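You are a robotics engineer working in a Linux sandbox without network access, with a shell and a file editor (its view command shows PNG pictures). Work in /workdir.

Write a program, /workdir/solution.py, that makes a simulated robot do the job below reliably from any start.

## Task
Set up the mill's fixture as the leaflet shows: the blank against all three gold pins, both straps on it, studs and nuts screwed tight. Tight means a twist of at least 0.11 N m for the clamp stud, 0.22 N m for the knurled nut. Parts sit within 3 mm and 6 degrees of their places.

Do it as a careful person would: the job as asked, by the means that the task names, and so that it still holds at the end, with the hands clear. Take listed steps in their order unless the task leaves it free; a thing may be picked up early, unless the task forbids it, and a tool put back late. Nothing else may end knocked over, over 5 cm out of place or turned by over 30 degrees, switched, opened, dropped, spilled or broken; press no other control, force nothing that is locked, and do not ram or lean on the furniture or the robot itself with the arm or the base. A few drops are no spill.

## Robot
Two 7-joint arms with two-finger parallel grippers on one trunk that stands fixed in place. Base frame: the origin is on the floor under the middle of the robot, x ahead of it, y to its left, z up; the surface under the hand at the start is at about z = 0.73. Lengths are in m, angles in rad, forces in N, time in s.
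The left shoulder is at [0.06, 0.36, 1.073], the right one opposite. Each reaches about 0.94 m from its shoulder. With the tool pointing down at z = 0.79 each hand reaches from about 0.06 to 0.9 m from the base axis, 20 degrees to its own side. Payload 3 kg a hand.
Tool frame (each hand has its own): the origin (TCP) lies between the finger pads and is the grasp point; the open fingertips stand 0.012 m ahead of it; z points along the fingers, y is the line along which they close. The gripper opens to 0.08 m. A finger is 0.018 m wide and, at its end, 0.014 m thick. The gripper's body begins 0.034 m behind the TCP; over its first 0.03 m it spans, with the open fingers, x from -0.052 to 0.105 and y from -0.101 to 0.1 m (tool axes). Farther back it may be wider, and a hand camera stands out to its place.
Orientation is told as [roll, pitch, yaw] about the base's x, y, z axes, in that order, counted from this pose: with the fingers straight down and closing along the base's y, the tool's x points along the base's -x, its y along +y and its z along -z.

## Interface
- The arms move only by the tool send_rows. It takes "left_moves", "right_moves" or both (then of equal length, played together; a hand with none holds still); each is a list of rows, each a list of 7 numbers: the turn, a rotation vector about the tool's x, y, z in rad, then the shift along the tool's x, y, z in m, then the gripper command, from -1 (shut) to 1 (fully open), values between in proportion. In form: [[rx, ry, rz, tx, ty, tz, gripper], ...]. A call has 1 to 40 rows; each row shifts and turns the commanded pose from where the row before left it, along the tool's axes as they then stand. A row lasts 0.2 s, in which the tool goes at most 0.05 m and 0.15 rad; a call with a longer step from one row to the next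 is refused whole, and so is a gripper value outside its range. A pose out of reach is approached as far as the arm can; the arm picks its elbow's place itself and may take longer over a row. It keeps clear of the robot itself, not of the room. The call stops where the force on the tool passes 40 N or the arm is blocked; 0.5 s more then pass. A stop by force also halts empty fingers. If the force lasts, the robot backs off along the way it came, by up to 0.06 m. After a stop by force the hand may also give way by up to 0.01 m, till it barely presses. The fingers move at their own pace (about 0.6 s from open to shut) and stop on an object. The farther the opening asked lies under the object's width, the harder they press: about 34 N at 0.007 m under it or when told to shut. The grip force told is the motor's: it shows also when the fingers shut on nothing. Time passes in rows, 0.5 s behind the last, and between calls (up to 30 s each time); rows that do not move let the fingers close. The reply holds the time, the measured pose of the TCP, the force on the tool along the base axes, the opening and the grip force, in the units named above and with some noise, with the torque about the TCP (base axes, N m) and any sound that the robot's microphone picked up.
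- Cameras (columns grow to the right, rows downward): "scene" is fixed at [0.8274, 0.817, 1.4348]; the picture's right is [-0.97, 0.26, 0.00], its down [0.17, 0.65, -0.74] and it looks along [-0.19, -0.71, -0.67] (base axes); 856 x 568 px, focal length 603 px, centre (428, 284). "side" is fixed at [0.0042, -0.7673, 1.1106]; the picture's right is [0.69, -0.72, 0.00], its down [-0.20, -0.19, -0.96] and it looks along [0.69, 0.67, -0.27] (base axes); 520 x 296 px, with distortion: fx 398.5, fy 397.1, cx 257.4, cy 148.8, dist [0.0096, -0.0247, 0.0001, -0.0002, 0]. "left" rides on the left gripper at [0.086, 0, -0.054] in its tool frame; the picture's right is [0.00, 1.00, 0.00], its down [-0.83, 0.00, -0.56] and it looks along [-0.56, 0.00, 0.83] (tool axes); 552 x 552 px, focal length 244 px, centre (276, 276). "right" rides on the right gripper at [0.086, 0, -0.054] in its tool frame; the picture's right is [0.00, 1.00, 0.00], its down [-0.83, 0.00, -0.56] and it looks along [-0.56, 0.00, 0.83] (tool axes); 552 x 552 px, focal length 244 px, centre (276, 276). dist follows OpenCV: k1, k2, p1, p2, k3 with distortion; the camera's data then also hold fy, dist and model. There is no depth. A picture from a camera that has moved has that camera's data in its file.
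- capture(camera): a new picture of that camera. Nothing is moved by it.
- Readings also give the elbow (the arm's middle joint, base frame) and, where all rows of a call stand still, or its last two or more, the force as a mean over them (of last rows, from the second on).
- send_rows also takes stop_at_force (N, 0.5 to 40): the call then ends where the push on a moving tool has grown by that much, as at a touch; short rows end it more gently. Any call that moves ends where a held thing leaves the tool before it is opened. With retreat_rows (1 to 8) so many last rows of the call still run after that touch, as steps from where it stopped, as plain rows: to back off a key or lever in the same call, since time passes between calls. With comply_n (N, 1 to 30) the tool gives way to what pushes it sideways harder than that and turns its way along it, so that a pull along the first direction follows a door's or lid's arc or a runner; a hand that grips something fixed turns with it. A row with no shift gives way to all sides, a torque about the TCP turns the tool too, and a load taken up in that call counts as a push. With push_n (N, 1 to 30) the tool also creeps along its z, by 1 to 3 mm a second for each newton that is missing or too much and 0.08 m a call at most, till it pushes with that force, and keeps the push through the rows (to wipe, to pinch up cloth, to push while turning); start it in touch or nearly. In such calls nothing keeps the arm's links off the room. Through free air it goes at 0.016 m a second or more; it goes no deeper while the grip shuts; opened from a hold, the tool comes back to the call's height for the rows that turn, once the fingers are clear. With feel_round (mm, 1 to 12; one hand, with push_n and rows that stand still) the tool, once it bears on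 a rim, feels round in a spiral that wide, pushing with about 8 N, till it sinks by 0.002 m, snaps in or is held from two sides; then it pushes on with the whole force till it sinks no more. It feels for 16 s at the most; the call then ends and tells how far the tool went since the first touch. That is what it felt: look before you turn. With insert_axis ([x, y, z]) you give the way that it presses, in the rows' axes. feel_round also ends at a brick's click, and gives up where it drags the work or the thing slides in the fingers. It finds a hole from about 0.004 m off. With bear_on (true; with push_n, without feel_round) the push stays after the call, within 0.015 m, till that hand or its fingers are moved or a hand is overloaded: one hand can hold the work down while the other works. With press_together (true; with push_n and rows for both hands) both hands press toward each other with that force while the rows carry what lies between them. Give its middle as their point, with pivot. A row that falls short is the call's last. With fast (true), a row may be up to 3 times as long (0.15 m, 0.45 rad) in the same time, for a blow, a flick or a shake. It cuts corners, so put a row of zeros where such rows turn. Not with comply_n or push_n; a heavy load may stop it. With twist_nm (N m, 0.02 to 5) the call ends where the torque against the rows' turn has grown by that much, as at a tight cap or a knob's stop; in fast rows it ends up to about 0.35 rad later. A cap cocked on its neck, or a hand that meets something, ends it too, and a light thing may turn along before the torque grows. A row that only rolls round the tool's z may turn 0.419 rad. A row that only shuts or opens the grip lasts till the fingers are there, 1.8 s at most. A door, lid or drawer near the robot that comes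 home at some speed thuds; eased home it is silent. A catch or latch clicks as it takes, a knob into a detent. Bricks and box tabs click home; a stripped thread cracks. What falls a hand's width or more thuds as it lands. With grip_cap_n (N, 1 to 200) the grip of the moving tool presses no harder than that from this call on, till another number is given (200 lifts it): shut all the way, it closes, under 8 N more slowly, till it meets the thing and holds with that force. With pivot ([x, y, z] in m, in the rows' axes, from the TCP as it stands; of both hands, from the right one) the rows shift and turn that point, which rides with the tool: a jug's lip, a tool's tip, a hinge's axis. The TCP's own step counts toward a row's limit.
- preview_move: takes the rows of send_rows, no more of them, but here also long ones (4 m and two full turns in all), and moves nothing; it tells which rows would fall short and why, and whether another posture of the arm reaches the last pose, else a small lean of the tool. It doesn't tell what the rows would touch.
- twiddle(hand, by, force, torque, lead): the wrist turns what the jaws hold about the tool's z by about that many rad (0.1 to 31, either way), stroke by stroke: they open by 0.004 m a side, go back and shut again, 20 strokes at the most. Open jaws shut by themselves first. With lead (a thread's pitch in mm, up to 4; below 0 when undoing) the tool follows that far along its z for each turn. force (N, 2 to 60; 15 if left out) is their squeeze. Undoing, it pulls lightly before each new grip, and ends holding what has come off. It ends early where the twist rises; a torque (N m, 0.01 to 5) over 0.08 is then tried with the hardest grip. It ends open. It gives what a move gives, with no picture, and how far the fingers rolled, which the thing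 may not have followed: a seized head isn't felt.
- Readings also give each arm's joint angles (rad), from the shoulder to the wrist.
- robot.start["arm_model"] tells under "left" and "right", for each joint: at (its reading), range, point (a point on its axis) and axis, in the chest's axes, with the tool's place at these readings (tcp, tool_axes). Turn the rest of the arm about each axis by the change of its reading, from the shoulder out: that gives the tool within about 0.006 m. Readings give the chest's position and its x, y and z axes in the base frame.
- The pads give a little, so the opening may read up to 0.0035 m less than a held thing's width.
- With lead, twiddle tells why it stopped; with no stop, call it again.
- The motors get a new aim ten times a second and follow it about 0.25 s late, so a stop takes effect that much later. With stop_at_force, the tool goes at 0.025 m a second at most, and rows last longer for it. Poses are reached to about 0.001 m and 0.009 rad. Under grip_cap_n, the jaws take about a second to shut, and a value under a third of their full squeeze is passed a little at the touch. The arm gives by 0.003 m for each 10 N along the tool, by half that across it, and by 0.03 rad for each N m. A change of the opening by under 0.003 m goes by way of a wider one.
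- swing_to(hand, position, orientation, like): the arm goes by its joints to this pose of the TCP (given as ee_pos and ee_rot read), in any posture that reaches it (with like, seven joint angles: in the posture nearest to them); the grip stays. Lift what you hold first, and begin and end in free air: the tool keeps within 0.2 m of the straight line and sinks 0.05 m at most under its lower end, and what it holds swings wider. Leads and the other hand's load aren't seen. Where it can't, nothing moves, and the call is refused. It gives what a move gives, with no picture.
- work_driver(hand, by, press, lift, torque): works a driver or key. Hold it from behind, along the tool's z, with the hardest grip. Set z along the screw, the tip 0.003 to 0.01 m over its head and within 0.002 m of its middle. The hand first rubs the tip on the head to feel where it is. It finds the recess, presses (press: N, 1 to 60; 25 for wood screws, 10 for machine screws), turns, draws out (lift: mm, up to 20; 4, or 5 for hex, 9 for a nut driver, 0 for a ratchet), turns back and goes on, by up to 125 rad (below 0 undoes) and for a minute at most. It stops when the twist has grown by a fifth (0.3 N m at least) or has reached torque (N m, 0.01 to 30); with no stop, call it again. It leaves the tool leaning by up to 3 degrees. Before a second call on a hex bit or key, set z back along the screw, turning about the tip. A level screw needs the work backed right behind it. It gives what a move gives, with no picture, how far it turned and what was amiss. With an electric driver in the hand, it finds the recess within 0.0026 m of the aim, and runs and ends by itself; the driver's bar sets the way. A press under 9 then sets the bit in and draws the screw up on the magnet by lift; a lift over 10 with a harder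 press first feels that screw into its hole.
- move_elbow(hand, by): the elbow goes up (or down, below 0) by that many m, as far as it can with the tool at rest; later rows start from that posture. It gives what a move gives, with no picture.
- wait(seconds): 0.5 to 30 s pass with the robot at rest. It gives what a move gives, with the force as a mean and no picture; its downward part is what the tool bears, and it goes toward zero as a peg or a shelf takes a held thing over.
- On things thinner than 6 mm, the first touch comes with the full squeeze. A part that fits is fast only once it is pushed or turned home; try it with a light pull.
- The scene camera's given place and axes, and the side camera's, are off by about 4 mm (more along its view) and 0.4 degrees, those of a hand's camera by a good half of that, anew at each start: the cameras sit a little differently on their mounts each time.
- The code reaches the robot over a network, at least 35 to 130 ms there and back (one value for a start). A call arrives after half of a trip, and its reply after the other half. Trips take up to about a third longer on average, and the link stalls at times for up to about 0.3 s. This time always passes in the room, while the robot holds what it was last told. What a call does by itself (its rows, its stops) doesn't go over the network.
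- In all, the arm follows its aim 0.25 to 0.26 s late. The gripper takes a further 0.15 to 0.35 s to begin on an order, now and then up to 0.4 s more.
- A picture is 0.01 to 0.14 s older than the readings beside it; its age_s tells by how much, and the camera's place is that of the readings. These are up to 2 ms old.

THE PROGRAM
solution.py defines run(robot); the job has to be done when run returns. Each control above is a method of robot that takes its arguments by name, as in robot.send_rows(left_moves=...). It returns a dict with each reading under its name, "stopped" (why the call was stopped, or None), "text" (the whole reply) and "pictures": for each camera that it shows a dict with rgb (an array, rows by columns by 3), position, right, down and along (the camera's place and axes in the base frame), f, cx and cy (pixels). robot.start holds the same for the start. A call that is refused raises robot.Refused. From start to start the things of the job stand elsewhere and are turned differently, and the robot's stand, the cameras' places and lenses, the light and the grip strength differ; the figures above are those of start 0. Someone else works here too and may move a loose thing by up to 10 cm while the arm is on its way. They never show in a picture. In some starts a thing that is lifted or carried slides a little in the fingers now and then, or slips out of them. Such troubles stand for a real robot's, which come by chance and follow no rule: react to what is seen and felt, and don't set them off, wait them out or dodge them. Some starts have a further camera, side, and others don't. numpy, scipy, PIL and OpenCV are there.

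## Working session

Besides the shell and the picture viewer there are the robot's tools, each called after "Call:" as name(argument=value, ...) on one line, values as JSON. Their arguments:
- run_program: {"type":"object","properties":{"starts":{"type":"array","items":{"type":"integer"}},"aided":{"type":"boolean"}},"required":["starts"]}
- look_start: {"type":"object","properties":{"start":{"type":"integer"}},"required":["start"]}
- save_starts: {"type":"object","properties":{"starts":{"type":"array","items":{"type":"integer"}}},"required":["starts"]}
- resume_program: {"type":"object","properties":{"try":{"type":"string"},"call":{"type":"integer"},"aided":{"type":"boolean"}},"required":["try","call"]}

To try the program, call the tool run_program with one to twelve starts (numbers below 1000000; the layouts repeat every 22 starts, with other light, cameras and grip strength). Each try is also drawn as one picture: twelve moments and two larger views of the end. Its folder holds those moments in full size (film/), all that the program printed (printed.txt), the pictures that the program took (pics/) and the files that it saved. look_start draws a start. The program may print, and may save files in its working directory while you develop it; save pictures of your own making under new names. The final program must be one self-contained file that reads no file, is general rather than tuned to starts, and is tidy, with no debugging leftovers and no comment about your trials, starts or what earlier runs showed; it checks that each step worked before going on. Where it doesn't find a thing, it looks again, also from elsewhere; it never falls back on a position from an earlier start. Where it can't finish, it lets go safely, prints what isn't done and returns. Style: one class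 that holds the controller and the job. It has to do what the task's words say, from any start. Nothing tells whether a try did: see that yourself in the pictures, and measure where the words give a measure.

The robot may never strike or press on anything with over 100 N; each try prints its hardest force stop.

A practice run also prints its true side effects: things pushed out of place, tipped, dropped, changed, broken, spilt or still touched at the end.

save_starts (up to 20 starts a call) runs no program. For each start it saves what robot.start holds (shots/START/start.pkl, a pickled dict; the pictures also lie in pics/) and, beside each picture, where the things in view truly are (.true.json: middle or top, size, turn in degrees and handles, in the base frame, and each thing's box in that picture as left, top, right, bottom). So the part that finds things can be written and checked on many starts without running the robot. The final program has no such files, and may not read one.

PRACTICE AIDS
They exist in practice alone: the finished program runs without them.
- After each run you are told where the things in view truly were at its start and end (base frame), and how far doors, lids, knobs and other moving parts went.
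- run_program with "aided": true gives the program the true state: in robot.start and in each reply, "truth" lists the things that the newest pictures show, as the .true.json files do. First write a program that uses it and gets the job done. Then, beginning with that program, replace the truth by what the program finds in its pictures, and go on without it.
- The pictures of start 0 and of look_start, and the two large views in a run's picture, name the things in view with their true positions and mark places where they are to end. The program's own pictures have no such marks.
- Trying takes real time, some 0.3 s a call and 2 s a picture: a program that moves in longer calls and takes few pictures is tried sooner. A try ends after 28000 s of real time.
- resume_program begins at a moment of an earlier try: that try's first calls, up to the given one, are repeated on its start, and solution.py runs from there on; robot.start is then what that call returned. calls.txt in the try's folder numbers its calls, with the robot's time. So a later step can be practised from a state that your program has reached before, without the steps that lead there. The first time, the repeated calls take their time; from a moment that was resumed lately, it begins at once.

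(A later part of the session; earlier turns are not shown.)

Call:
run_program(starts=[142,143,144,145,146,147,148,149,150,151,152,330], aided=false)

```text
start 142: the program ran to its end; ended at 1284 s after 606 calls; force stops 0; side effects: none; picture: runs/034_start142/film.png
truly, at the start (base frame, m): rest button middle [0.578, 0.406, 0.751], turned 25.0 degrees; locating pin middle [0.536, 0.544, 0.752], turned 4.0 degrees; rest button middle [0.486, 0.245, 0.743], turned -163.0 degrees; locating pin middle [0.63, 0.454, 0.76], turned -90.0 degrees; rest button middle [0.761, 0.483, 0.743], turned -135.0 degrees; locating pin middle [0.63, 0.406, 0.76], turned -90.0 degrees; datum ball middle [0.796, 0.093, 0.755], turned 61.0 degrees; setting block middle [0.635, -0.278, 0.746], turned 177.0 degrees; flat blank middle [0.639, -0.065, 0.744], turned 76.0 degrees; heel post middle [0.866, 0.547, 0.757], turned -27.0 degrees; toe strap middle [0.515, -0.175, 0.737], turned -13.0 degrees; thick washer middle [0.73, -0.094, 0.752], turned -93.0 degrees; heel post middle [0.779, 0.149, 0.757], turned 31.0 degrees; toe strap middle [0.659, -0.354, 0.737], turned 33.0 degrees; thick washer middle [0.73, -0.139, 0.752], turned -90.0 degrees; clamp stud middle [0.682, 0.502, 0.782], turned -90.0 degrees
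truly, at the end (base frame, m): rest button middle [0.679, 0.178, 0.791], turned -15.0 degrees; locating pin middle [0.699, 0.1, 0.8], turned -87.0 degrees; rest button middle [0.651, 0.178, 0.791], turned 178.0 degrees; locating pin middle [0.681, 0.2, 0.801], turned -101.0 degrees; rest button middle [0.665, 0.082, 0.791], turned 131.0 degrees; locating pin middle [0.699, 0.16, 0.8], turned -65.0 degrees; datum ball middle [0.613, 0.205, 0.803], turned -163.0 degrees; setting block middle [0.613, 0.058, 0.796], turned -90.0 degrees; flat blank middle [0.666, 0.132, 0.818], turned 90.0 degrees; heel post middle [0.665, 0.003, 0.805], turned 19.0 degrees; toe strap middle [0.666, 0.224, 0.839], turned 90.0 degrees; thick washer middle [0.665, 0.223, 0.848], turned 54.0 degrees; heel post middle [0.665, 0.257, 0.805], turned 119.0 degrees; toe strap middle [0.664, 0.039, 0.839], turned -90.0 degrees; thick washer middle [0.665, 0.037, 0.848], turned -108.0 degrees; clamp stud middle [0.665, 0.223, 0.822], turned 39.0 degrees
A button could not be taken; looking again.
The fixture is set up.

start 143: the program ran to its end; ended at 1143 s after 551 calls; force stops 0; side effects: none; picture: runs/034_start143/film.png
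truly, at the start (base frame, m): rest button middle [0.713, 0.417, 0.743], turned -84.0 degrees; locating pin middle [0.6, 0.41, 0.752], turned -143.0 degrees; rest button middle [0.532, 0.394, 0.743], turned -26.0 degrees; locating pin middle [0.58, 0.304, 0.76], turned -90.0 degrees; rest button middle [0.672, 0.262, 0.743], turned -126.0 degrees; locating pin middle [0.58, 0.256, 0.76], turned -90.0 degrees; datum ball middle [0.507, 0.048, 0.755], turned -162.0 degrees; setting block middle [0.773, -0.182, 0.746], turned 166.0 degrees; flat blank middle [0.566, -0.232, 0.744], turned -176.0 degrees; heel post middle [0.529, 0.106, 0.757], turned -125.0 degrees; toe strap middle [0.46, -0.339, 0.737], turned -10.0 degrees; thick washer middle [0.679, -0.243, 0.752], turned -91.0 degrees; heel post middle [0.481, 0.247, 0.757], turned 159.0 degrees; toe strap middle [0.459, -0.446, 0.737], turned 65.0 degrees; thick washer middle [0.68, -0.321, 0.744], turned -93.0 degrees; clamp stud middle [0.632, 0.352, 0.782], turned -90.0 degrees
truly, at the end (base frame, m): rest button middle [0.615, -0.068, 0.791], turned 179.0 degrees; locating pin middle [0.631, 0.049, 0.8], turned -169.0 degrees; locating pin middle [0.649, -0.05, 0.8], turned -152.0 degrees; locating pin middle [0.649, 0.01, 0.8], turned -71.0 degrees; datum ball middle [0.563, 0.055, 0.803], turned 96.0 degrees; setting block middle [0.563, -0.092, 0.796], turned 90.0 degrees; flat blank middle [0.616, -0.018, 0.818], turned -91.0 degrees; heel post middle [0.615, -0.147, 0.805], turned -51.0 degrees; toe strap middle [0.615, -0.114, 0.839], turned -90.0 degrees; thick washer middle [0.615, 0.073, 0.848], turned -91.0 degrees; heel post middle [0.615, 0.107, 0.805], turned 159.0 degrees; toe strap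 middle [0.615, 0.072, 0.839], turned 90.0 degrees; thick washer middle [0.615, -0.113, 0.848], turned -58.0 degrees; clamp stud middle [0.615, 0.073, 0.822], turned 24.0 degrees; knurled nut middle [0.615, 0.073, 0.861], turned -90.0 degrees; clamp stud middle [0.615, -0.113, 0.822], turned 35.0 degrees
A button could not be taken; looking again.
The fixture is set up.

start 144: the program ran to its end; ended at 1676 s after 743 calls; force stops 0; side effects: none; picture: runs/034_start144/film.png
truly, at the start (base frame, m): rest button middle [0.676, 0.441, 0.743], turned -146.0 degrees; locating pin middle [0.619, 0.473, 0.752], turned 107.0 degrees; rest button middle [0.518, 0.279, 0.743], turned -119.0 degrees; locating pin middle [0.68, 0.354, 0.76], turned -90.0 degrees; rest button middle [0.578, 0.145, 0.743], turned -90.0 degrees; locating pin middle [0.68, 0.306, 0.76], turned -90.0 degrees; datum ball middle [0.547, 0.068, 0.755], turned 81.0 degrees; setting block middle [0.881, -0.496, 0.746], turned -91.0 degrees; flat blank middle [0.605, -0.195, 0.744], turned 99.0 degrees; heel post middle [0.517, 0.371, 0.757], turned 17.0 degrees; toe strap middle [0.687, -0.333, 0.737], turned 38.0 degrees; thick washer middle [0.78, -0.193, 0.752], turned -90.0 degrees; heel post middle [0.557, 0.427, 0.74], turned 90.0 degrees; toe strap middle [0.656, -0.468, 0.737], turned -42.0 degrees; thick washer middle [0.78, -0.239, 0.752], turned -90.0 degrees; clamp stud middle [0.732, 0.402, 0.782], turned -90.0 degrees
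truly, at the end (base frame, m): rest button middle [0.701, 0.078, 0.791], turned 53.0 degrees; locating pin middle [0.749, 0.0, 0.8], turned 32.0 degrees; rest button middle [0.715, -0.018, 0.791], turned -106.0 degrees; locating pin middle [0.749, 0.06, 0.8], turned -61.0 degrees; rest button middle [0.729, 0.078, 0.791], turned -96.0 degrees; locating pin middle [0.731, 0.099, 0.8], turned -115.0 degrees; datum ball middle [0.663, 0.105, 0.803], turned 120.0 degrees; setting block middle [0.663, -0.042, 0.796], turned -90.0 degrees; flat blank middle [0.716, 0.031, 0.818], turned 90.0 degrees; heel post middle [0.715, 0.158, 0.805], turned 94.0 degrees; toe strap middle [0.714, 0.122, 0.839], turned 90.0 degrees; heel post middle [0.715, -0.097, 0.805], turned -105.0 degrees; toe strap middle [0.715, -0.064, 0.839], turned -90.0 degrees; thick washer middle [0.715, -0.063, 0.848], turned -65.0 degrees; clamp stud middle [0.715, 0.123, 0.822], turned 28.0 degrees; knurled nut middle [0.715, -0.063, 0.861], turned 128.0 degrees
A post was lost from the fingers.
A post could not be taken; looking again.
A block was lost from the fingers.
A nut has shifted in the fingers.
A nut was set down for a new grip.
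The fixture is set up.

start 145: the program ran to its end; ended at 1317 s after 610 calls; force stops 0; side effects: none; picture: runs/034_start145/film.png
truly, at the start (base frame, m): rest button middle [0.8, 0.288, 0.743], turned 6.0 degrees; locating pin middle [0.68, 0.402, 0.76], turned -90.0 degrees; rest button middle [0.659, 0.456, 0.743], turned 101.0 degrees; locating pin middle [0.68, 0.354, 0.76], turned -90.0 degrees; rest button middle [0.571, 0.218, 0.743], turned -54.0 degrees; locating pin middle [0.676, 0.216, 0.752], turned 109.0 degrees; datum ball middle [0.811, 0.137, 0.755], turned 105.0 degrees; setting block middle [0.853, -0.205, 0.741], turned -128.0 degrees; flat blank middle [0.573, -0.158, 0.744], turned 16.0 degrees; heel post middle [0.576, 0.122, 0.757], turned 35.0 degrees; toe strap middle [0.6, -0.296, 0.737], turned 20.0 degrees; thick washer middle [0.78, -0.193, 0.752], turned -90.0 degrees; heel post middle [0.617, 0.464, 0.757], turned -112.0 degrees; toe strap middle [0.599, -0.433, 0.737], turned 160.0 degrees; thick washer middle [0.78, -0.239, 0.752], turned -90.0 degrees; clamp stud middle [0.732, 0.402, 0.782], turned -90.0 degrees
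truly, at the end (base frame, m): rest button middle [0.715, -0.018, 0.791], turned -2.0 degrees; locating pin middle [0.731, 0.099, 0.8], turned -117.0 degrees; locating pin middle [0.749, 0.06, 0.8], turned -68.0 degrees; rest button middle [0.729, 0.078, 0.791], turned -70.0 degrees; locating pin middle [0.749, 0.0, 0.8], turned 60.0 degrees; datum ball middle [0.663, 0.105, 0.803], turned 177.0 degrees; setting block middle [0.663, -0.042, 0.796], turned 90.0 degrees; flat blank middle [0.716, 0.031, 0.818], turned 90.0 degrees; heel post middle [0.715, -0.097, 0.805], turned 4.0 degrees; toe strap middle [0.716, -0.063, 0.839], turned -90.0 degrees; thick washer middle [0.715, -0.063, 0.848], turned -88.0 degrees; heel post middle [0.715, 0.157, 0.805], turned -162.0 degrees; toe strap middle [0.716, 0.122, 0.839], turned 90.0 degrees; thick washer middle [0.715, 0.123, 0.848], turned -85.0 degrees; clamp stud middle [0.715, -0.063, 0.822], turned 46.0 degrees; knurled nut middle [0.715, 0.123, 0.861], turned 93.0 degrees
A nut could not be taken; looking again.
The fixture is set up.

start 146: the program ran to its end; ended at 1370 s after 638 calls; force stops 0; side effects: none; picture: runs/034_start146/film.png
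truly, at the start (base frame, m): rest button middle [0.624, 0.526, 0.743], turned 73.0 degrees; locating pin middle [0.679, 0.569, 0.752], turned -93.0 degrees; rest button middle [0.726, 0.394, 0.743], turned -62.0 degrees; locating pin middle [0.63, 0.404, 0.76], turned -90.0 degrees; rest button middle [0.863, 0.315, 0.743], turned 123.0 degrees; locating pin middle [0.63, 0.356, 0.76], turned -90.0 degrees; datum ball middle [0.78, 0.04, 0.755], turned 81.0 degrees; setting block middle [0.786, -0.2, 0.747], turned -162.0 degrees; flat blank middle [0.597, -0.122, 0.744], turned 0.0 degrees; heel post middle [0.9, 0.365, 0.757], turned 59.0 degrees; toe strap middle [0.592, -0.259, 0.737], turned -5.0 degrees; thick washer middle [0.73, -0.143, 0.752], turned -90.0 degrees; heel post middle [0.59, 0.256, 0.757], turned -44.0 degrees; toe strap middle [0.569, -0.387, 0.737], turned 63.0 degrees; thick washer middle [0.732, -0.217, 0.744], turned -91.0 degrees; clamp stud middle [0.682, 0.452, 0.782], turned -90.0 degrees
truly, at the end (base frame, m): rest button middle [0.651, 0.128, 0.791], turned -47.0 degrees; locating pin middle [0.681, 0.149, 0.8], turned -125.0 degrees; rest button middle [0.679, 0.128, 0.791], turned -130.0 degrees; locating pin middle [0.699, 0.11, 0.8], turned -68.0 degrees; rest button middle [0.665, 0.032, 0.791], turned 5.0 degrees; locating pin middle [0.699, 0.05, 0.8], turned -146.0 degrees; datum ball middle [0.613, 0.155, 0.803], turned 150.0 degrees; setting block middle [0.613, 0.008, 0.796], turned -90.0 degrees; flat blank middle [0.666, 0.082, 0.818], turned 90.0 degrees; heel post middle [0.665, 0.207, 0.805], turned -24.0 degrees; toe strap middle [0.666, -0.014, 0.839], turned -90.0 degrees; thick washer middle [0.665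, -0.013, 0.848], turned -87.0 degrees; heel post middle [0.665, -0.047, 0.805], turned -73.0 degrees; toe strap middle [0.664, 0.173, 0.839], turned 90.0 degrees; clamp stud middle [0.665, -0.013, 0.822], turned 23.0 degrees; knurled nut middle [0.665, -0.013, 0.861], turned 9.0 degrees
A block has shifted in the fingers.
A block was set down for a new grip.
A washer was lost from the fingers.
The fixture is set up.

start 147: the program ran to its end; ended at 1292 s after 620 calls; force stops 0; side effects: none; picture: runs/034_start147/film.png
truly, at the start (base frame, m): rest button middle [0.559, 0.163, 0.743], turned -19.0 degrees; locating pin middle [0.679, 0.542, 0.752], turned 44.0 degrees; rest button middle [0.684, 0.247, 0.743], turned 49.0 degrees; locating pin middle [0.63, 0.404, 0.76], turned -90.0 degrees; rest button middle [0.783, 0.436, 0.743], turned 15.0 degrees; locating pin middle [0.63, 0.356, 0.76], turned -90.0 degrees; datum ball middle [0.492, 0.218, 0.755], turned 71.0 degrees; setting block middle [0.792, -0.158, 0.746], turned -42.0 degrees; flat blank middle [0.583, -0.131, 0.744], turned 48.0 degrees; heel post middle [0.524, 0.406, 0.757], turned -126.0 degrees; toe strap middle [0.632, -0.298, 0.737], turned -12.0 degrees; thick washer middle [0.73, -0.143, 0.752], turned -90.0 degrees; heel post middle [0.581, 0.239, 0.74], turned -179.0 degrees; toe strap middle [0.507, -0.302, 0.737], turned 26.0 degrees; thick washer middle [0.732, -0.212, 0.744], turned -87.0 degrees; clamp stud middle [0.682, 0.452, 0.782], turned -90.0 degrees
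truly, at the end (base frame, m): rest button middle [0.665, 0.032, 0.791], turned 59.0 degrees; locating pin middle [0.681, 0.15, 0.8], turned 34.0 degrees; rest button middle [0.651, 0.128, 0.791], turned 170.0 degrees; locating pin middle [0.699, 0.11, 0.8], turned -76.0 degrees; rest button middle [0.679, 0.128, 0.791], turned 16.0 degrees; locating pin middle [0.699, 0.05, 0.8], turned -165.0 degrees; datum ball middle [0.613, 0.156, 0.803], turned 5.0 degrees; setting block middle [0.613, 0.008, 0.796], turned 90.0 degrees; flat blank middle [0.666, 0.082, 0.818], turned 90.0 degrees; heel post middle [0.665, -0.047, 0.805], turned 136.0 degrees; toe strap middle [0.666, 0.174, 0.839], turned 90.0 degrees; thick washer middle [0.665, 0.173, 0.848], turned -78.0 degrees; heel post middle [0.665, 0.208, 0.805], turned -123.0 degrees; toe strap middle [0.666, -0.013, 0.839], turned -90.0 degrees; thick washer middle [0.665, -0.013, 0.848], turned -86.0 degrees; clamp stud middle [0.665, -0.013, 0.822], turned 13.0 degrees
A nut could not be taken; looking again.
The fixture is set up.

start 148: the program ran to its end; ended at 1194 s after 541 calls; force stops 0; side effects: none; picture: runs/034_start148/film.png
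truly, at the start (base frame, m): rest button middle [0.563, 0.397, 0.743], turned 66.0 degrees; locating pin middle [0.616, 0.401, 0.752], turned 158.0 degrees; rest button middle [0.434, 0.14, 0.743], turned 81.0 degrees; locating pin middle [0.58, 0.304, 0.76], turned -90.0 degrees; rest button middle [0.432, 0.031, 0.743], turned -149.0 degrees; locating pin middle [0.58, 0.256, 0.76], turned -90.0 degrees; datum ball middle [0.51, 0.1, 0.755], turned -104.0 degrees; setting block middle [0.807, -0.495, 0.746], turned 62.0 degrees; flat blank middle [0.488, -0.227, 0.744], turned -32.0 degrees; heel post middle [0.694, 0.197, 0.757], turned -91.0 degrees; toe strap middle [0.525, -0.34, 0.737], turned 2.0 degrees; thick washer middle [0.68, -0.243, 0.752], turned -90.0 degrees; heel post middle [0.707, 0.362, 0.74], turned 91.0 degrees; toe strap middle [0.488, -0.501, 0.737], turned 134.0 degrees; thick washer middle [0.68, -0.289, 0.752], turned -90.0 degrees; clamp stud middle [0.632, 0.352, 0.782], turned -90.0 degrees
truly, at the end (base frame, m): rest button middle [0.629, 0.028, 0.791], turned 70.0 degrees; locating pin middle [0.649, -0.05, 0.8], turned 72.0 degrees; rest button middle [0.601, 0.028, 0.791], turned 8.0 degrees; locating pin middle [0.649, 0.01, 0.8], turned -71.0 degrees; rest button middle [0.615, -0.068, 0.791], turned 151.0 degrees; locating pin middle [0.631, 0.049, 0.8], turned -108.0 degrees; datum ball middle [0.563, 0.055, 0.803], turned -47.0 degrees; setting block middle [0.563, -0.092, 0.796], turned -90.0 degrees; flat blank middle [0.616, -0.019, 0.818], turned -90.0 degrees; heel post middle [0.615, -0.147, 0.805], turned -117.0 degrees; toe strap middle [0.614, 0.072, 0.839], turned 90.0 degrees; thick washer middle [0.615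, -0.113, 0.848], turned -90.0 degrees; heel post middle [0.615, 0.107, 0.805], turned -41.0 degrees; toe strap middle [0.615, -0.113, 0.839], turned -90.0 degrees; thick washer middle [0.615, 0.073, 0.848], turned -53.0 degrees; clamp stud middle [0.615, 0.073, 0.822], turned 44.0 degrees
The fixture is set up.

start 149: the program ran to its end; ended at 1622 s after 740 calls; force stops 0; side effects: none; picture: runs/034_start149/film.png
truly, at the start (base frame, m): rest button middle [0.679, 0.394, 0.743], turned -43.0 degrees; locating pin middle [0.58, 0.502, 0.76], turned -90.0 degrees; rest button middle [0.488, 0.56, 0.739], turned -160.0 degrees; locating pin middle [0.58, 0.454, 0.76], turned -90.0 degrees; rest button middle [0.749, 0.462, 0.743], turned -94.0 degrees; locating pin middle [0.556, 0.312, 0.752], turned -136.0 degrees; datum ball middle [0.478, 0.393, 0.755], turned 0.0 degrees; setting block middle [0.786, -0.173, 0.746], turned -145.0 degrees; flat blank middle [0.566, -0.076, 0.744], turned 120.0 degrees; heel post middle [0.504, 0.177, 0.757], turned 117.0 degrees; toe strap middle [0.46, -0.116, 0.737], turned -109.0 degrees; thick washer middle [0.68, -0.093, 0.752], turned -90.0 degrees; heel post middle [0.452, 0.157, 0.757], turned -87.0 degrees; toe strap middle [0.535, -0.303, 0.737], turned -76.0 degrees; thick washer middle [0.68, -0.139, 0.752], turned -90.0 degrees; clamp stud middle [0.632, 0.502, 0.782], turned -90.0 degrees
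truly, at the end (base frame, m): locating pin middle [0.631, 0.2, 0.8], turned -116.0 degrees; rest button middle [0.615, 0.082, 0.791], turned -34.0 degrees; locating pin middle [0.649, 0.16, 0.8], turned -71.0 degrees; rest button middle [0.601, 0.178, 0.791], turned 143.0 degrees; locating pin middle [0.649, 0.1, 0.8], turned 175.0 degrees; datum ball middle [0.563, 0.205, 0.803], turned -26.0 degrees; setting block middle [0.563, 0.058, 0.796], turned 90.0 degrees; flat blank middle [0.616, 0.132, 0.818], turned -90.0 degrees; heel post middle [0.615, 0.003, 0.805], turned 34.0 degrees; toe strap middle [0.614, 0.223, 0.839], turned 90.0 degrees; thick washer middle [0.615, 0.037, 0.848], turned -77.0 degrees; heel post middle [0.615, 0.257, 0.805], turned 17.0 degrees; toe strap middle [0.614, 0.036, 0.839], turned -90.0 degrees; thick washer middle [0.615, 0.223, 0.848], turned -93.0 degrees; clamp stud middle [0.615, 0.037, 0.822], turned 25.0 degrees; knurled nut middle [0.615, 0.037, 0.861], turned 59.0 degrees
A post was lost from the fingers.
A block was lost from the fingers.
A ball has shifted in the fingers.
A ball was set down for a new grip.
A blank has shifted in the fingers.
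A blank has shifted in the fingers.
A blank was set down for a new grip.
The fixture is set up.

start 150: the program ran to its end; ended at 1144 s after 537 calls; force stops 0; side effects: none; picture: runs/034_start150/film.png
truly, at the start (base frame, m): rest button middle [0.687, 0.279, 0.743], turned 69.0 degrees; locating pin middle [0.58, 0.452, 0.76], turned -90.0 degrees; rest button middle [0.441, 0.309, 0.743], turned 163.0 degrees; locating pin middle [0.58, 0.404, 0.76], turned -90.0 degrees; rest button middle [0.466, 0.383, 0.743], turned 134.0 degrees; locating pin middle [0.509, 0.26, 0.752], turned 9.0 degrees; datum ball middle [0.784, 0.32, 0.755], turned 69.0 degrees; setting block middle [0.616, -0.199, 0.746], turned 48.0 degrees; flat blank middle [0.48, -0.045, 0.744], turned -34.0 degrees; heel post middle [0.431, 0.514, 0.757], turned -46.0 degrees; toe strap middle [0.489, -0.165, 0.737], turned -21.0 degrees; thick washer middle [0.68, -0.143, 0.752], turned -90.0 degrees; heel post middle [0.762, 0.117, 0.757], turned 41.0 degrees; toe strap middle [0.572, -0.37, 0.737], turned -87.0 degrees; thick washer middle [0.68, -0.189, 0.752], turned -90.0 degrees; clamp stud middle [0.632, 0.452, 0.782], turned -90.0 degrees
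truly, at the end (base frame, m): rest button middle [0.615, 0.032, 0.791], turned 92.0 degrees; locating pin middle [0.649, 0.11, 0.8], turned -70.0 degrees; rest button middle [0.601, 0.128, 0.791], turned 94.0 degrees; locating pin middle [0.649, 0.05, 0.8], turned -169.0 degrees; rest button middle [0.629, 0.129, 0.791], turned 103.0 degrees; locating pin middle [0.631, 0.149, 0.8], turned 8.0 degrees; datum ball middle [0.563, 0.155, 0.803], turned 46.0 degrees; setting block middle [0.563, 0.008, 0.796], turned 90.0 degrees; flat blank middle [0.616, 0.081, 0.818], turned -90.0 degrees; heel post middle [0.615, -0.047, 0.805], turned -163.0 degrees; toe strap middle [0.616, -0.012, 0.839], turned -89.0 degrees; thick washer middle [0.615, 0.173, 0.848], turned -74.0 degrees; heel post middle [0.615, 0.208, 0.805], turned -14.0 degrees; toe strap middle [0.614, 0.173, 0.839], turned 90.0 degrees; thick washer middle [0.615, -0.012, 0.848], turned -80.0 degrees; clamp stud middle [0.615, 0.173, 0.822], turned 35.0 degrees
The fixture is set up.

start 151: the program ran to its end; ended at 1317 s after 610 calls; force stops 0; side effects: none; picture: runs/034_start151/film.png
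truly, at the start (base frame, m): rest button middle [0.41, 0.525, 0.743], turned 53.0 degrees; locating pin middle [0.668, 0.517, 0.752], turned -88.0 degrees; rest button middle [0.682, 0.239, 0.743], turned 114.0 degrees; locating pin middle [0.49, 0.431, 0.752], turned 98.0 degrees; rest button middle [0.507, 0.175, 0.743], turned -179.0 degrees; locating pin middle [0.58, 0.356, 0.76], turned -90.0 degrees; datum ball middle [0.514, 0.5, 0.755], turned 43.0 degrees; setting block middle [0.538, -0.379, 0.746], turned -127.0 degrees; flat blank middle [0.476, -0.037, 0.744], turned -50.0 degrees; heel post middle [0.704, 0.398, 0.74], turned -90.0 degrees; toe strap middle [0.491, -0.202, 0.737], turned -45.0 degrees; thick washer middle [0.68, -0.143, 0.752], turned -90.0 degrees; heel post middle [0.631, 0.554, 0.757], turned 87.0 degrees; toe strap middle [0.473, -0.355, 0.737], turned 107.0 degrees; thick washer middle [0.68, -0.189, 0.752], turned -90.0 degrees; clamp stud middle [0.632, 0.452, 0.782], turned -90.0 degrees
truly, at the end (base frame, m): rest button middle [0.615, 0.032, 0.791], turned 73.0 degrees; locating pin middle [0.631, 0.149, 0.8], turned -120.0 degrees; rest button middle [0.629, 0.128, 0.791], turned -79.0 degrees; locating pin middle [0.649, 0.05, 0.8], turned -67.0 degrees; rest button middle [0.601, 0.128, 0.791], turned -137.0 degrees; locating pin middle [0.649, 0.11, 0.8], turned -68.0 degrees; datum ball middle [0.563, 0.155, 0.803], turned 97.0 degrees; setting block middle [0.563, 0.008, 0.796], turned 90.0 degrees; flat blank middle [0.616, 0.081, 0.818], turned -90.0 degrees; heel post middle [0.615, -0.047, 0.805], turned 25.0 degrees; toe strap middle [0.614, -0.013, 0.839], turned -90.0 degrees; thick washer middle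 [0.615, -0.013, 0.848], turned -82.0 degrees; heel post middle [0.615, 0.207, 0.805], turned 33.0 degrees; toe strap middle [0.615, 0.173, 0.839], turned 89.0 degrees; thick washer middle [0.615, 0.173, 0.848], turned -82.0 degrees; clamp stud middle [0.615, 0.173, 0.822], turned 31.0 degrees
A button could not be taken; looking again.
A blank has shifted in the fingers.
A strap could not be taken; looking again.
The fixture is set up.

start 152: the program ran to its end; ended at 1222 s after 570 calls; force stops 0; side effects: none; picture: runs/034_start152/film.png
truly, at the start (base frame, m): rest button middle [0.943, 0.386, 0.743], turned 108.0 degrees; locating pin middle [0.776, 0.603, 0.752], turned 54.0 degrees; rest button middle [0.828, 0.533, 0.743], turned -105.0 degrees; locating pin middle [0.68, 0.454, 0.76], turned -90.0 degrees; rest button middle [0.664, 0.293, 0.743], turned -91.0 degrees; locating pin middle [0.68, 0.406, 0.76], turned -90.0 degrees; datum ball middle [0.55, 0.391, 0.755], turned 19.0 degrees; setting block middle [0.718, -0.185, 0.746], turned 129.0 degrees; flat blank middle [0.68, -0.088, 0.744], turned -151.0 degrees; heel post middle [0.582, 0.273, 0.757], turned 132.0 degrees; toe strap middle [0.62, -0.209, 0.737], turned -177.0 degrees; thick washer middle [0.78, -0.093, 0.752], turned -90.0 degrees; heel post middle [0.845, 0.353, 0.757], turned 146.0 degrees; toe strap middle [0.608, -0.326, 0.737], turned 62.0 degrees; thick washer middle [0.777, -0.163, 0.744], turned -88.0 degrees; clamp stud middle [0.732, 0.502, 0.782], turned -90.0 degrees
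truly, at the end (base frame, m): rest button middle [0.701, 0.178, 0.791], turned -163.0 degrees; locating pin middle [0.731, 0.199, 0.8], turned 30.0 degrees; rest button middle [0.729, 0.178, 0.791], turned -34.0 degrees; locating pin middle [0.749, 0.1, 0.8], turned -155.0 degrees; rest button middle [0.715, 0.082, 0.791], turned -53.0 degrees; locating pin middle [0.749, 0.16, 0.8], turned -77.0 degrees; datum ball middle [0.663, 0.205, 0.803], turned 31.0 degrees; setting block middle [0.663, 0.058, 0.796], turned -90.0 degrees; flat blank middle [0.716, 0.132, 0.818], turned -90.0 degrees; heel post middle [0.715, 0.257, 0.805], turned -113.0 degrees; toe strap middle [0.716, 0.224, 0.839], turned 90.0 degrees; thick washer middle [0.715, 0.222, 0.848], turned -136.0 degrees; heel post middle [0.715, 0.003, 0.805], turned 180.0 degrees; toe strap middle [0.714, 0.038, 0.839], turned -90.0 degrees; thick washer middle [0.715, 0.037, 0.848], turned -45.0 degrees; clamp stud middle [0.715, 0.223, 0.822], turned 31.0 degrees
The fixture is set up.

start 330: the program ran to its end; ended at 1452 s after 660 calls; force stops 0; side effects: none; picture: runs/034_start330/film.png
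truly, at the start (base frame, m): rest button middle [0.514, 0.111, 0.743], turned 119.0 degrees; locating pin middle [0.56, 0.381, 0.738], turned -90.0 degrees; rest button middle [0.641, 0.494, 0.743], turned 75.0 degrees; locating pin middle [0.68, 0.354, 0.76], turned -90.0 degrees; rest button middle [0.78, 0.306, 0.743], turned -44.0 degrees; locating pin middle [0.623, 0.168, 0.752], turned -102.0 degrees; datum ball middle [0.825, 0.377, 0.755], turned -145.0 degrees; setting block middle [0.866, -0.13, 0.746], turned -122.0 degrees; flat blank middle [0.587, -0.131, 0.744], turned -172.0 degrees; heel post middle [0.789, 0.474, 0.757], turned -24.0 degrees; toe strap middle [0.568, -0.32, 0.737], turned -178.0 degrees; thick washer middle [0.78, -0.193, 0.752], turned -90.0 degrees; heel post middle [0.605, -0.049, 0.757], turned 176.0 degrees; toe strap middle [0.614, -0.469, 0.737], turned -129.0 degrees; thick washer middle [0.784, -0.262, 0.744], turned -90.0 degrees; clamp stud middle [0.732, 0.402, 0.782], turned -90.0 degrees
truly, at the end (base frame, m): rest button middle [0.701, 0.079, 0.791], turned 35.0 degrees; locating pin middle [0.749, 0.06, 0.8], turned -45.0 degrees; rest button middle [0.715, -0.018, 0.791], turned 70.0 degrees; locating pin middle [0.731, 0.099, 0.8], turned -99.0 degrees; rest button middle [0.729, 0.078, 0.791], turned -116.0 degrees; locating pin middle [0.749, 0.0, 0.8], turned 112.0 degrees; datum ball middle [0.663, 0.106, 0.803], turned -149.0 degrees; setting block middle [0.663, -0.042, 0.796], turned -90.0 degrees; flat blank middle [0.716, 0.031, 0.818], turned -90.0 degrees; heel post middle [0.715, 0.157, 0.805], turned -58.0 degrees; toe strap middle [0.714, -0.063, 0.839], turned -90.0 degrees; heel post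 middle [0.715, -0.097, 0.805], turned -128.0 degrees; toe strap middle [0.714, 0.124, 0.839], turned 90.0 degrees; thick washer middle [0.715, -0.062, 0.848], turned -91.0 degrees; clamp stud middle [0.715, 0.123, 0.822], turned 32.0 degrees; knurled nut middle [0.715, -0.063, 0.861], turned 112.0 degrees
A pin has shifted in the fingers.
A block was lost from the fingers.
The fixture is set up.
```

```bash
cd /workdir/tmp; export OMP_NUM_THREADS=1 OPENBLAS_NUM_THREADS=1; cat t70.py; python t70.py 034 end034a.png 142 143 144 145 146 147; python t70.py 034 end034b.png 148 149 150 151 152 330; ls -la end034*; ls ../runs/034_start142 ../runs/034_start142/film
```

```text
import sys,glob,json,numpy as np,cv2
run=sys.argv[1]; starts=[int(a) for a in sys.argv[3:]]
tiles=[]
for s in starts:
    fs=sorted(glob.glob(f'/workdir/runs/{run}_start{s}/pics/*.png'),key=lambda f:int(f.split('/')[-1].split('_')[0]))[-3:]
    im=cv2.imread(fs[1]); c=im[60:400,76:476]; c=cv2.resize(c,(480,408),interpolation=cv2.INTER_CUBIC)
    cv2.putText(c,str(s),(5,22),0,0.8,(0,255,255),2); tiles.append(c)
rows=[np.hstack(tiles[i:i+3]) for i in range(0,len(tiles),3)]
cv2.imwrite(sys.argv[2],np.vstack(rows))
-rw-r--r-- 1 agent agent 1764050 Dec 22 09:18 end034a.png
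-rw-r--r-- 1 agent agent 1808015 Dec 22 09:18 end034b.png
../runs/034_start142:
calls.txt
film
film.png
pics
printed.txt
solution.py

../runs/034_start142/film:
00_0s.png
01_38s.png
02_73s.png
03_153s.png
04_217s.png
05_322s.png
06_412s.png
07_570s.png
08_789s.png
09_973s.png
10_1142s.png
11_1284s.png
```

```bash
cd /workdir; md5sum solution.py; ls -la solution.py
```

```text
733ef5e4e7cd661f778ca073301732e9  solution.py
-rw-r--r-- 1 agent agent 104481 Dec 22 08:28 solution.py
```

View /workdir/tmp/end034a.png

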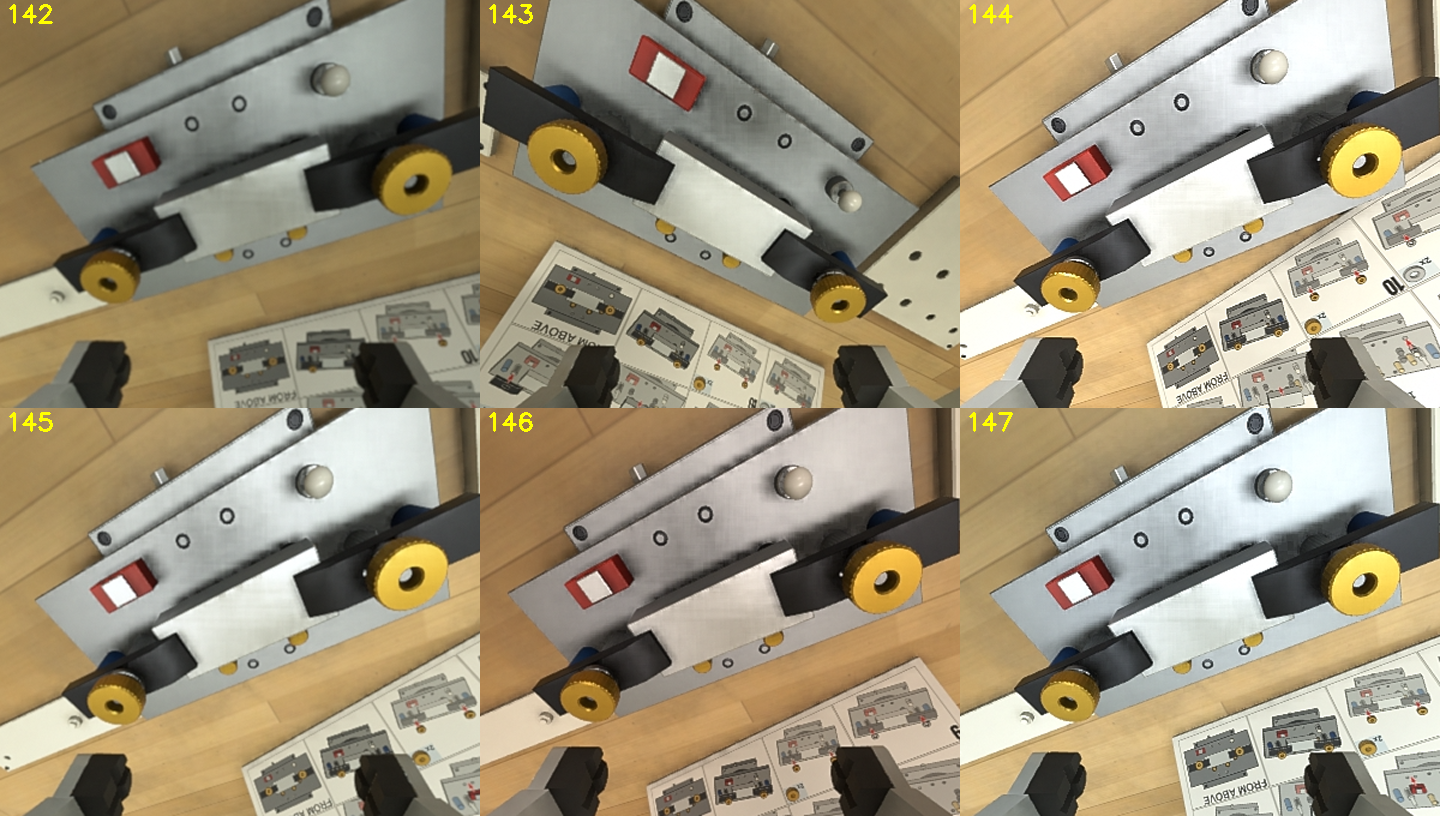

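View /workdir/tmp/end034b.png

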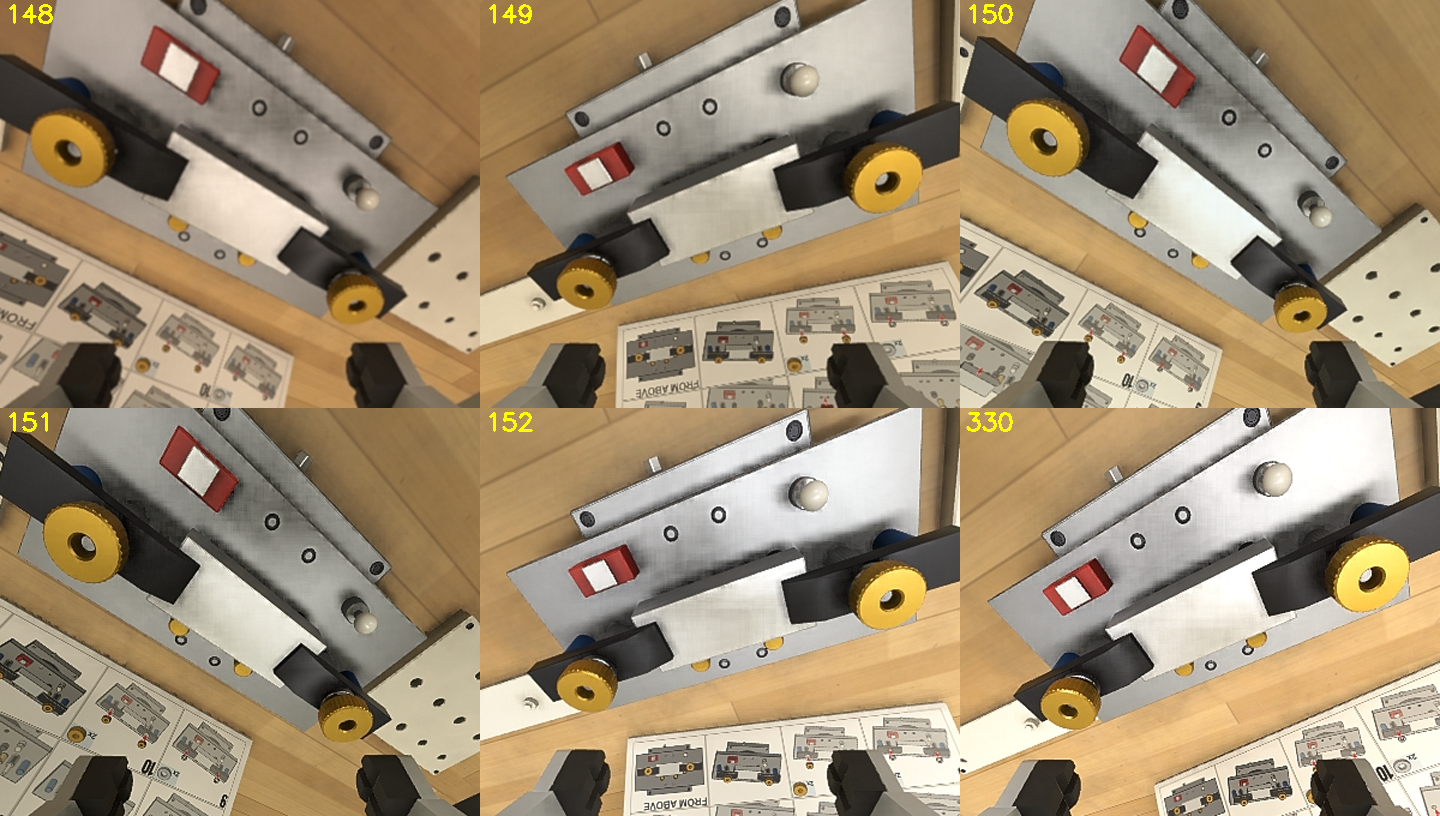

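View /workdir/runs/034_start149/film.png

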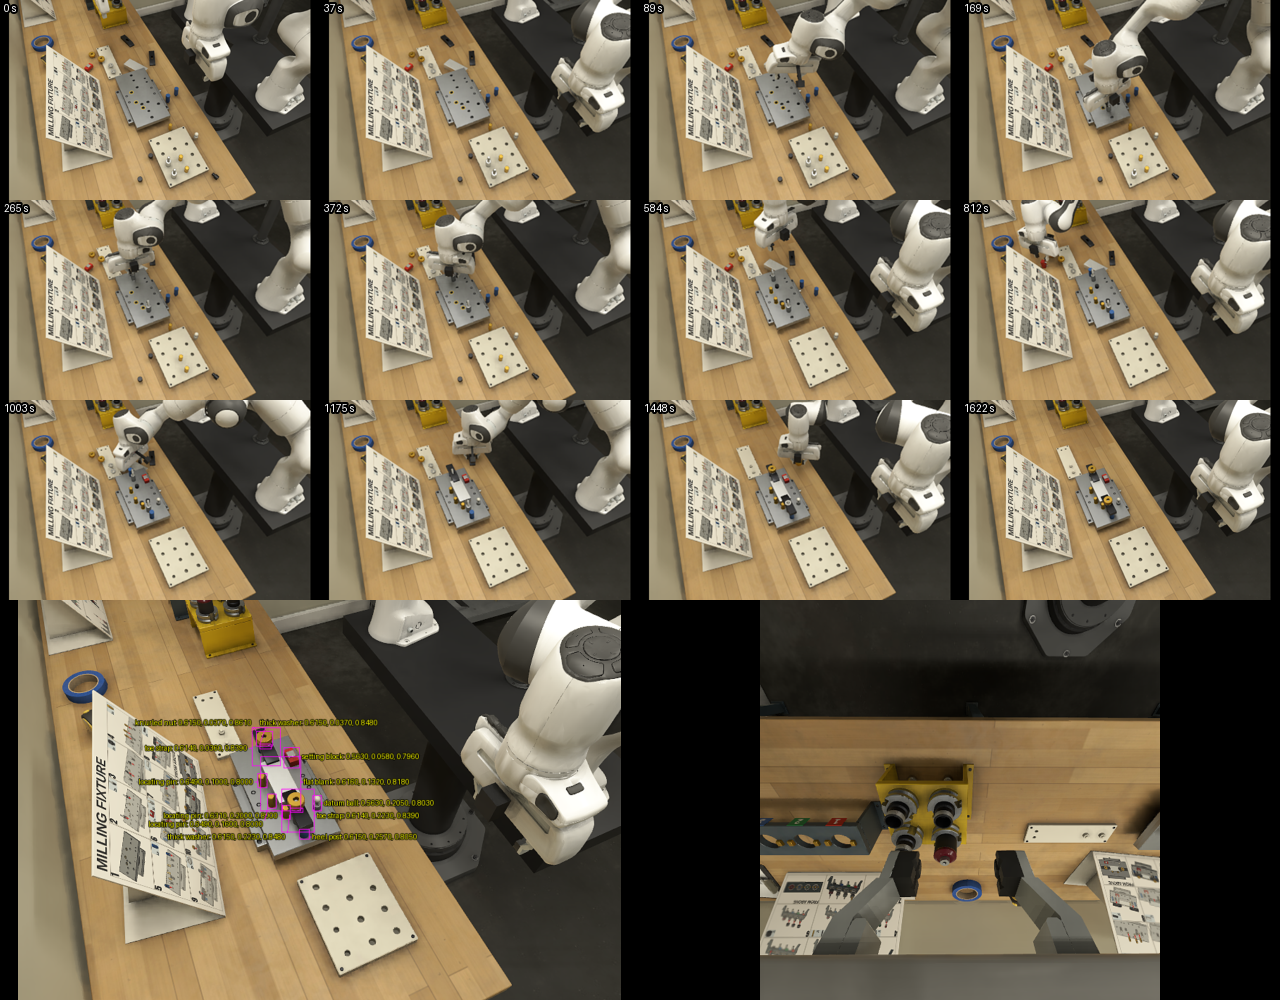

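```bash
cd /workdir; grep -n "twiddle\|twist_nm" solution.py; echo; grep -i "twiddle\|twist" runs/034_start142/calls.txt | cut -c1-330 | head -40; for s in 142 143 144 145 146 147 148 149 150 151 152 330; do cmp solution.py runs/034_start$s/solution.py && echo -n "same "; done
```

```text
1657:        self.send(hand, poses, push_n=6, twist_nm=0.15)
1681:            stopped = self.send(hand, stroke, twist_nm=0.09)
1696:            self.note(hand, self.robot.twiddle(hand=hand, by=6, force=30, torque=torque, lead=LEAD / MM))

106 240.4 s twiddle
163 367.1 s twiddle
514 1069.8 s twiddle
596 1263.4 s twiddle
same same same same same same same same same same same same 
```

```bash
cd /workdir; n=$(grep -n "def screw\|def tighten" solution.py | head -1 | cut -d: -f1); sed -n "$n,$((n+75))p" solution.py; grep -n "open(\|pickle\|truth\|imwrite\|#D\|^class \|^def run" solution.py
```

```text
    def screw_home(self, move, axis):
        """Runs a started stud or nut down with a grip that slips at the seat."""
        hand, thread = move.hand, SCREWS[move.part.name]
        height = self.height_over(move, axis)
        while height > -LEAD:
            self.wind_back(hand, axis, max(height, 0) + move.grasp.pose[2, 3], move.opening)
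            self.grip(hand, 0, grip_cap_n=thread.clutch)
            stroke = [self.aim[hand] @ frame(UP * LEAD * angle / (2 * np.pi), turn(z=angle))
                      for angle in np.linspace(0, STROKE, 15)[1:]]
            stopped = self.send(hand, stroke, twist_nm=0.09)
            height -= LEAD * STROKE / (2 * np.pi)
            if stopped and height < LEAD:
                break

    def tighten(self, hand, name, axis):
        """Tightens a stud or nut by its knurl."""
        thread = SCREWS[name]
        self.wind_back(hand, axis, (self.aim[hand] - axis)[2, 3], thread.width + 2 * TAKING_GAP)
        if self.rise(hand, thread.knurl - (self.aim[hand] - axis)[2, 3], stop_at_force=4):
            self.rise(hand, MM)
        for torque in thread.torques:
            self.grip(hand, 0, grip_cap_n=200)
            if abs(self.width(hand) - thread.width) > 4:
                break
            self.note(hand, self.robot.twiddle(hand=hand, by=6, force=30, torque=torque, lead=LEAD / MM))
            if "torque" in (self.state["stopped"] or ""):
                return
        self.let_go(hand, thread.width + 2 * TAKING_GAP)
        raise RuntimeError(f"a {name} does not come tight")

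    def bed_blank(self, hand):
        """Slides the held blank till the pins stop it, then eases off so that they stand upright against it."""
        axes, stops = self.plate[hand][:3, :3], np.zeros(3)
        for index, way in enumerate(axes.T[:2]):
            self.straight(hand, shifted(self.aim[hand], 10 * MM * way), 0.8 * MM, stop_at_force=5)
            stops[index] = self.tool(hand)[:3, 3] @ way - PIN_PLAY[index]
            self.straight(hand, shifted(self.aim[hand], -1.8 * MM * way))
        for _ in range(10):
            tool = self.tool(hand)
            error = axes @ ((stops - tool[:3, 3] @ axes) * [1, 1, 0])
            askew = np.arctan(axes[:, 1] @ tool[:3, 1] / (axes[:, 0] @ tool[:3, 1]))
            if np.linalg.norm(error) < 0.2 * MM and abs(askew) < 0.003:
                break
            step = error * min(1, 0.4 * MM / (np.linalg.norm(error) + 1e-9))
            self.send(hand, [shifted(swung(self.aim[hand], tool[:3, 3], -np.clip(askew, -0.004, 0.004) * UP), step)])

    # Checking

    def as_seen(self, hand, pose):
        """A pose near the fixture, as one hand measures it."""
        return self.plate[hand] @ np.linalg.solve(self.fixture, pose)

    def locate(self, part, views):
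        """The pose of a part that is seen in or just over its place, else None."""
        hand, shape = views[0].hand, part.shape
        place = self.as_seen(hand, min(part.goal.poses, key=lambda pose: apart(shape, pose, part.pose)))
        if part.name in SHIFTABLE:
            fits = [self.track(views, shape, place)]
        else:
            fits = [self.fit(views, shape, shifted(place, height * UP), (0.0007, 0.0007, 0.003, 1e-4, 1e-4, 1e-4))
                    for height in (0, 0.5 * part.goal.depth, part.goal.depth)]
        scores = [self.edge_match(views, shape, pose)[0] - 0.05 * (pose is not fits[0]) for pose in fits]
        seen = fits[np.argmax(scores)]
        return self.fixture @ np.linalg.solve(self.plate[hand], seen) if max(scores) > 0.33 else None

    def sits_right(self, part, pose):
        if part.name == "blank":
            pins = carry(np.linalg.solve(pose, self.fixture), np.c_[PINS, np.zeros(3)] * MM) / MM
            gaps = (np.abs(pins[:, :2]) - (60, 25)).max(1) - 8
            return gaps.max() < 0.4 and np.linalg.norm((pose - self.fixture)[:2, 3]) < 2.8 * MM
        place = min(part.goal.poses, key=lambda place: apart(part.shape, place, pose))
        twist = np.linalg.norm(rotvec(pose[:3, :3] @ place[:3, :3].T))
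        return np.linalg.norm((pose - place)[:3, 3]) < 2.2 * MM and twist < 0.055

    def confirm(self, part, views=None):
        """Makes sure by sight that a part sits in its place; else sets it right, or notes it as loose."""
511:class FixtureJob:
1880:def run(robot):
```

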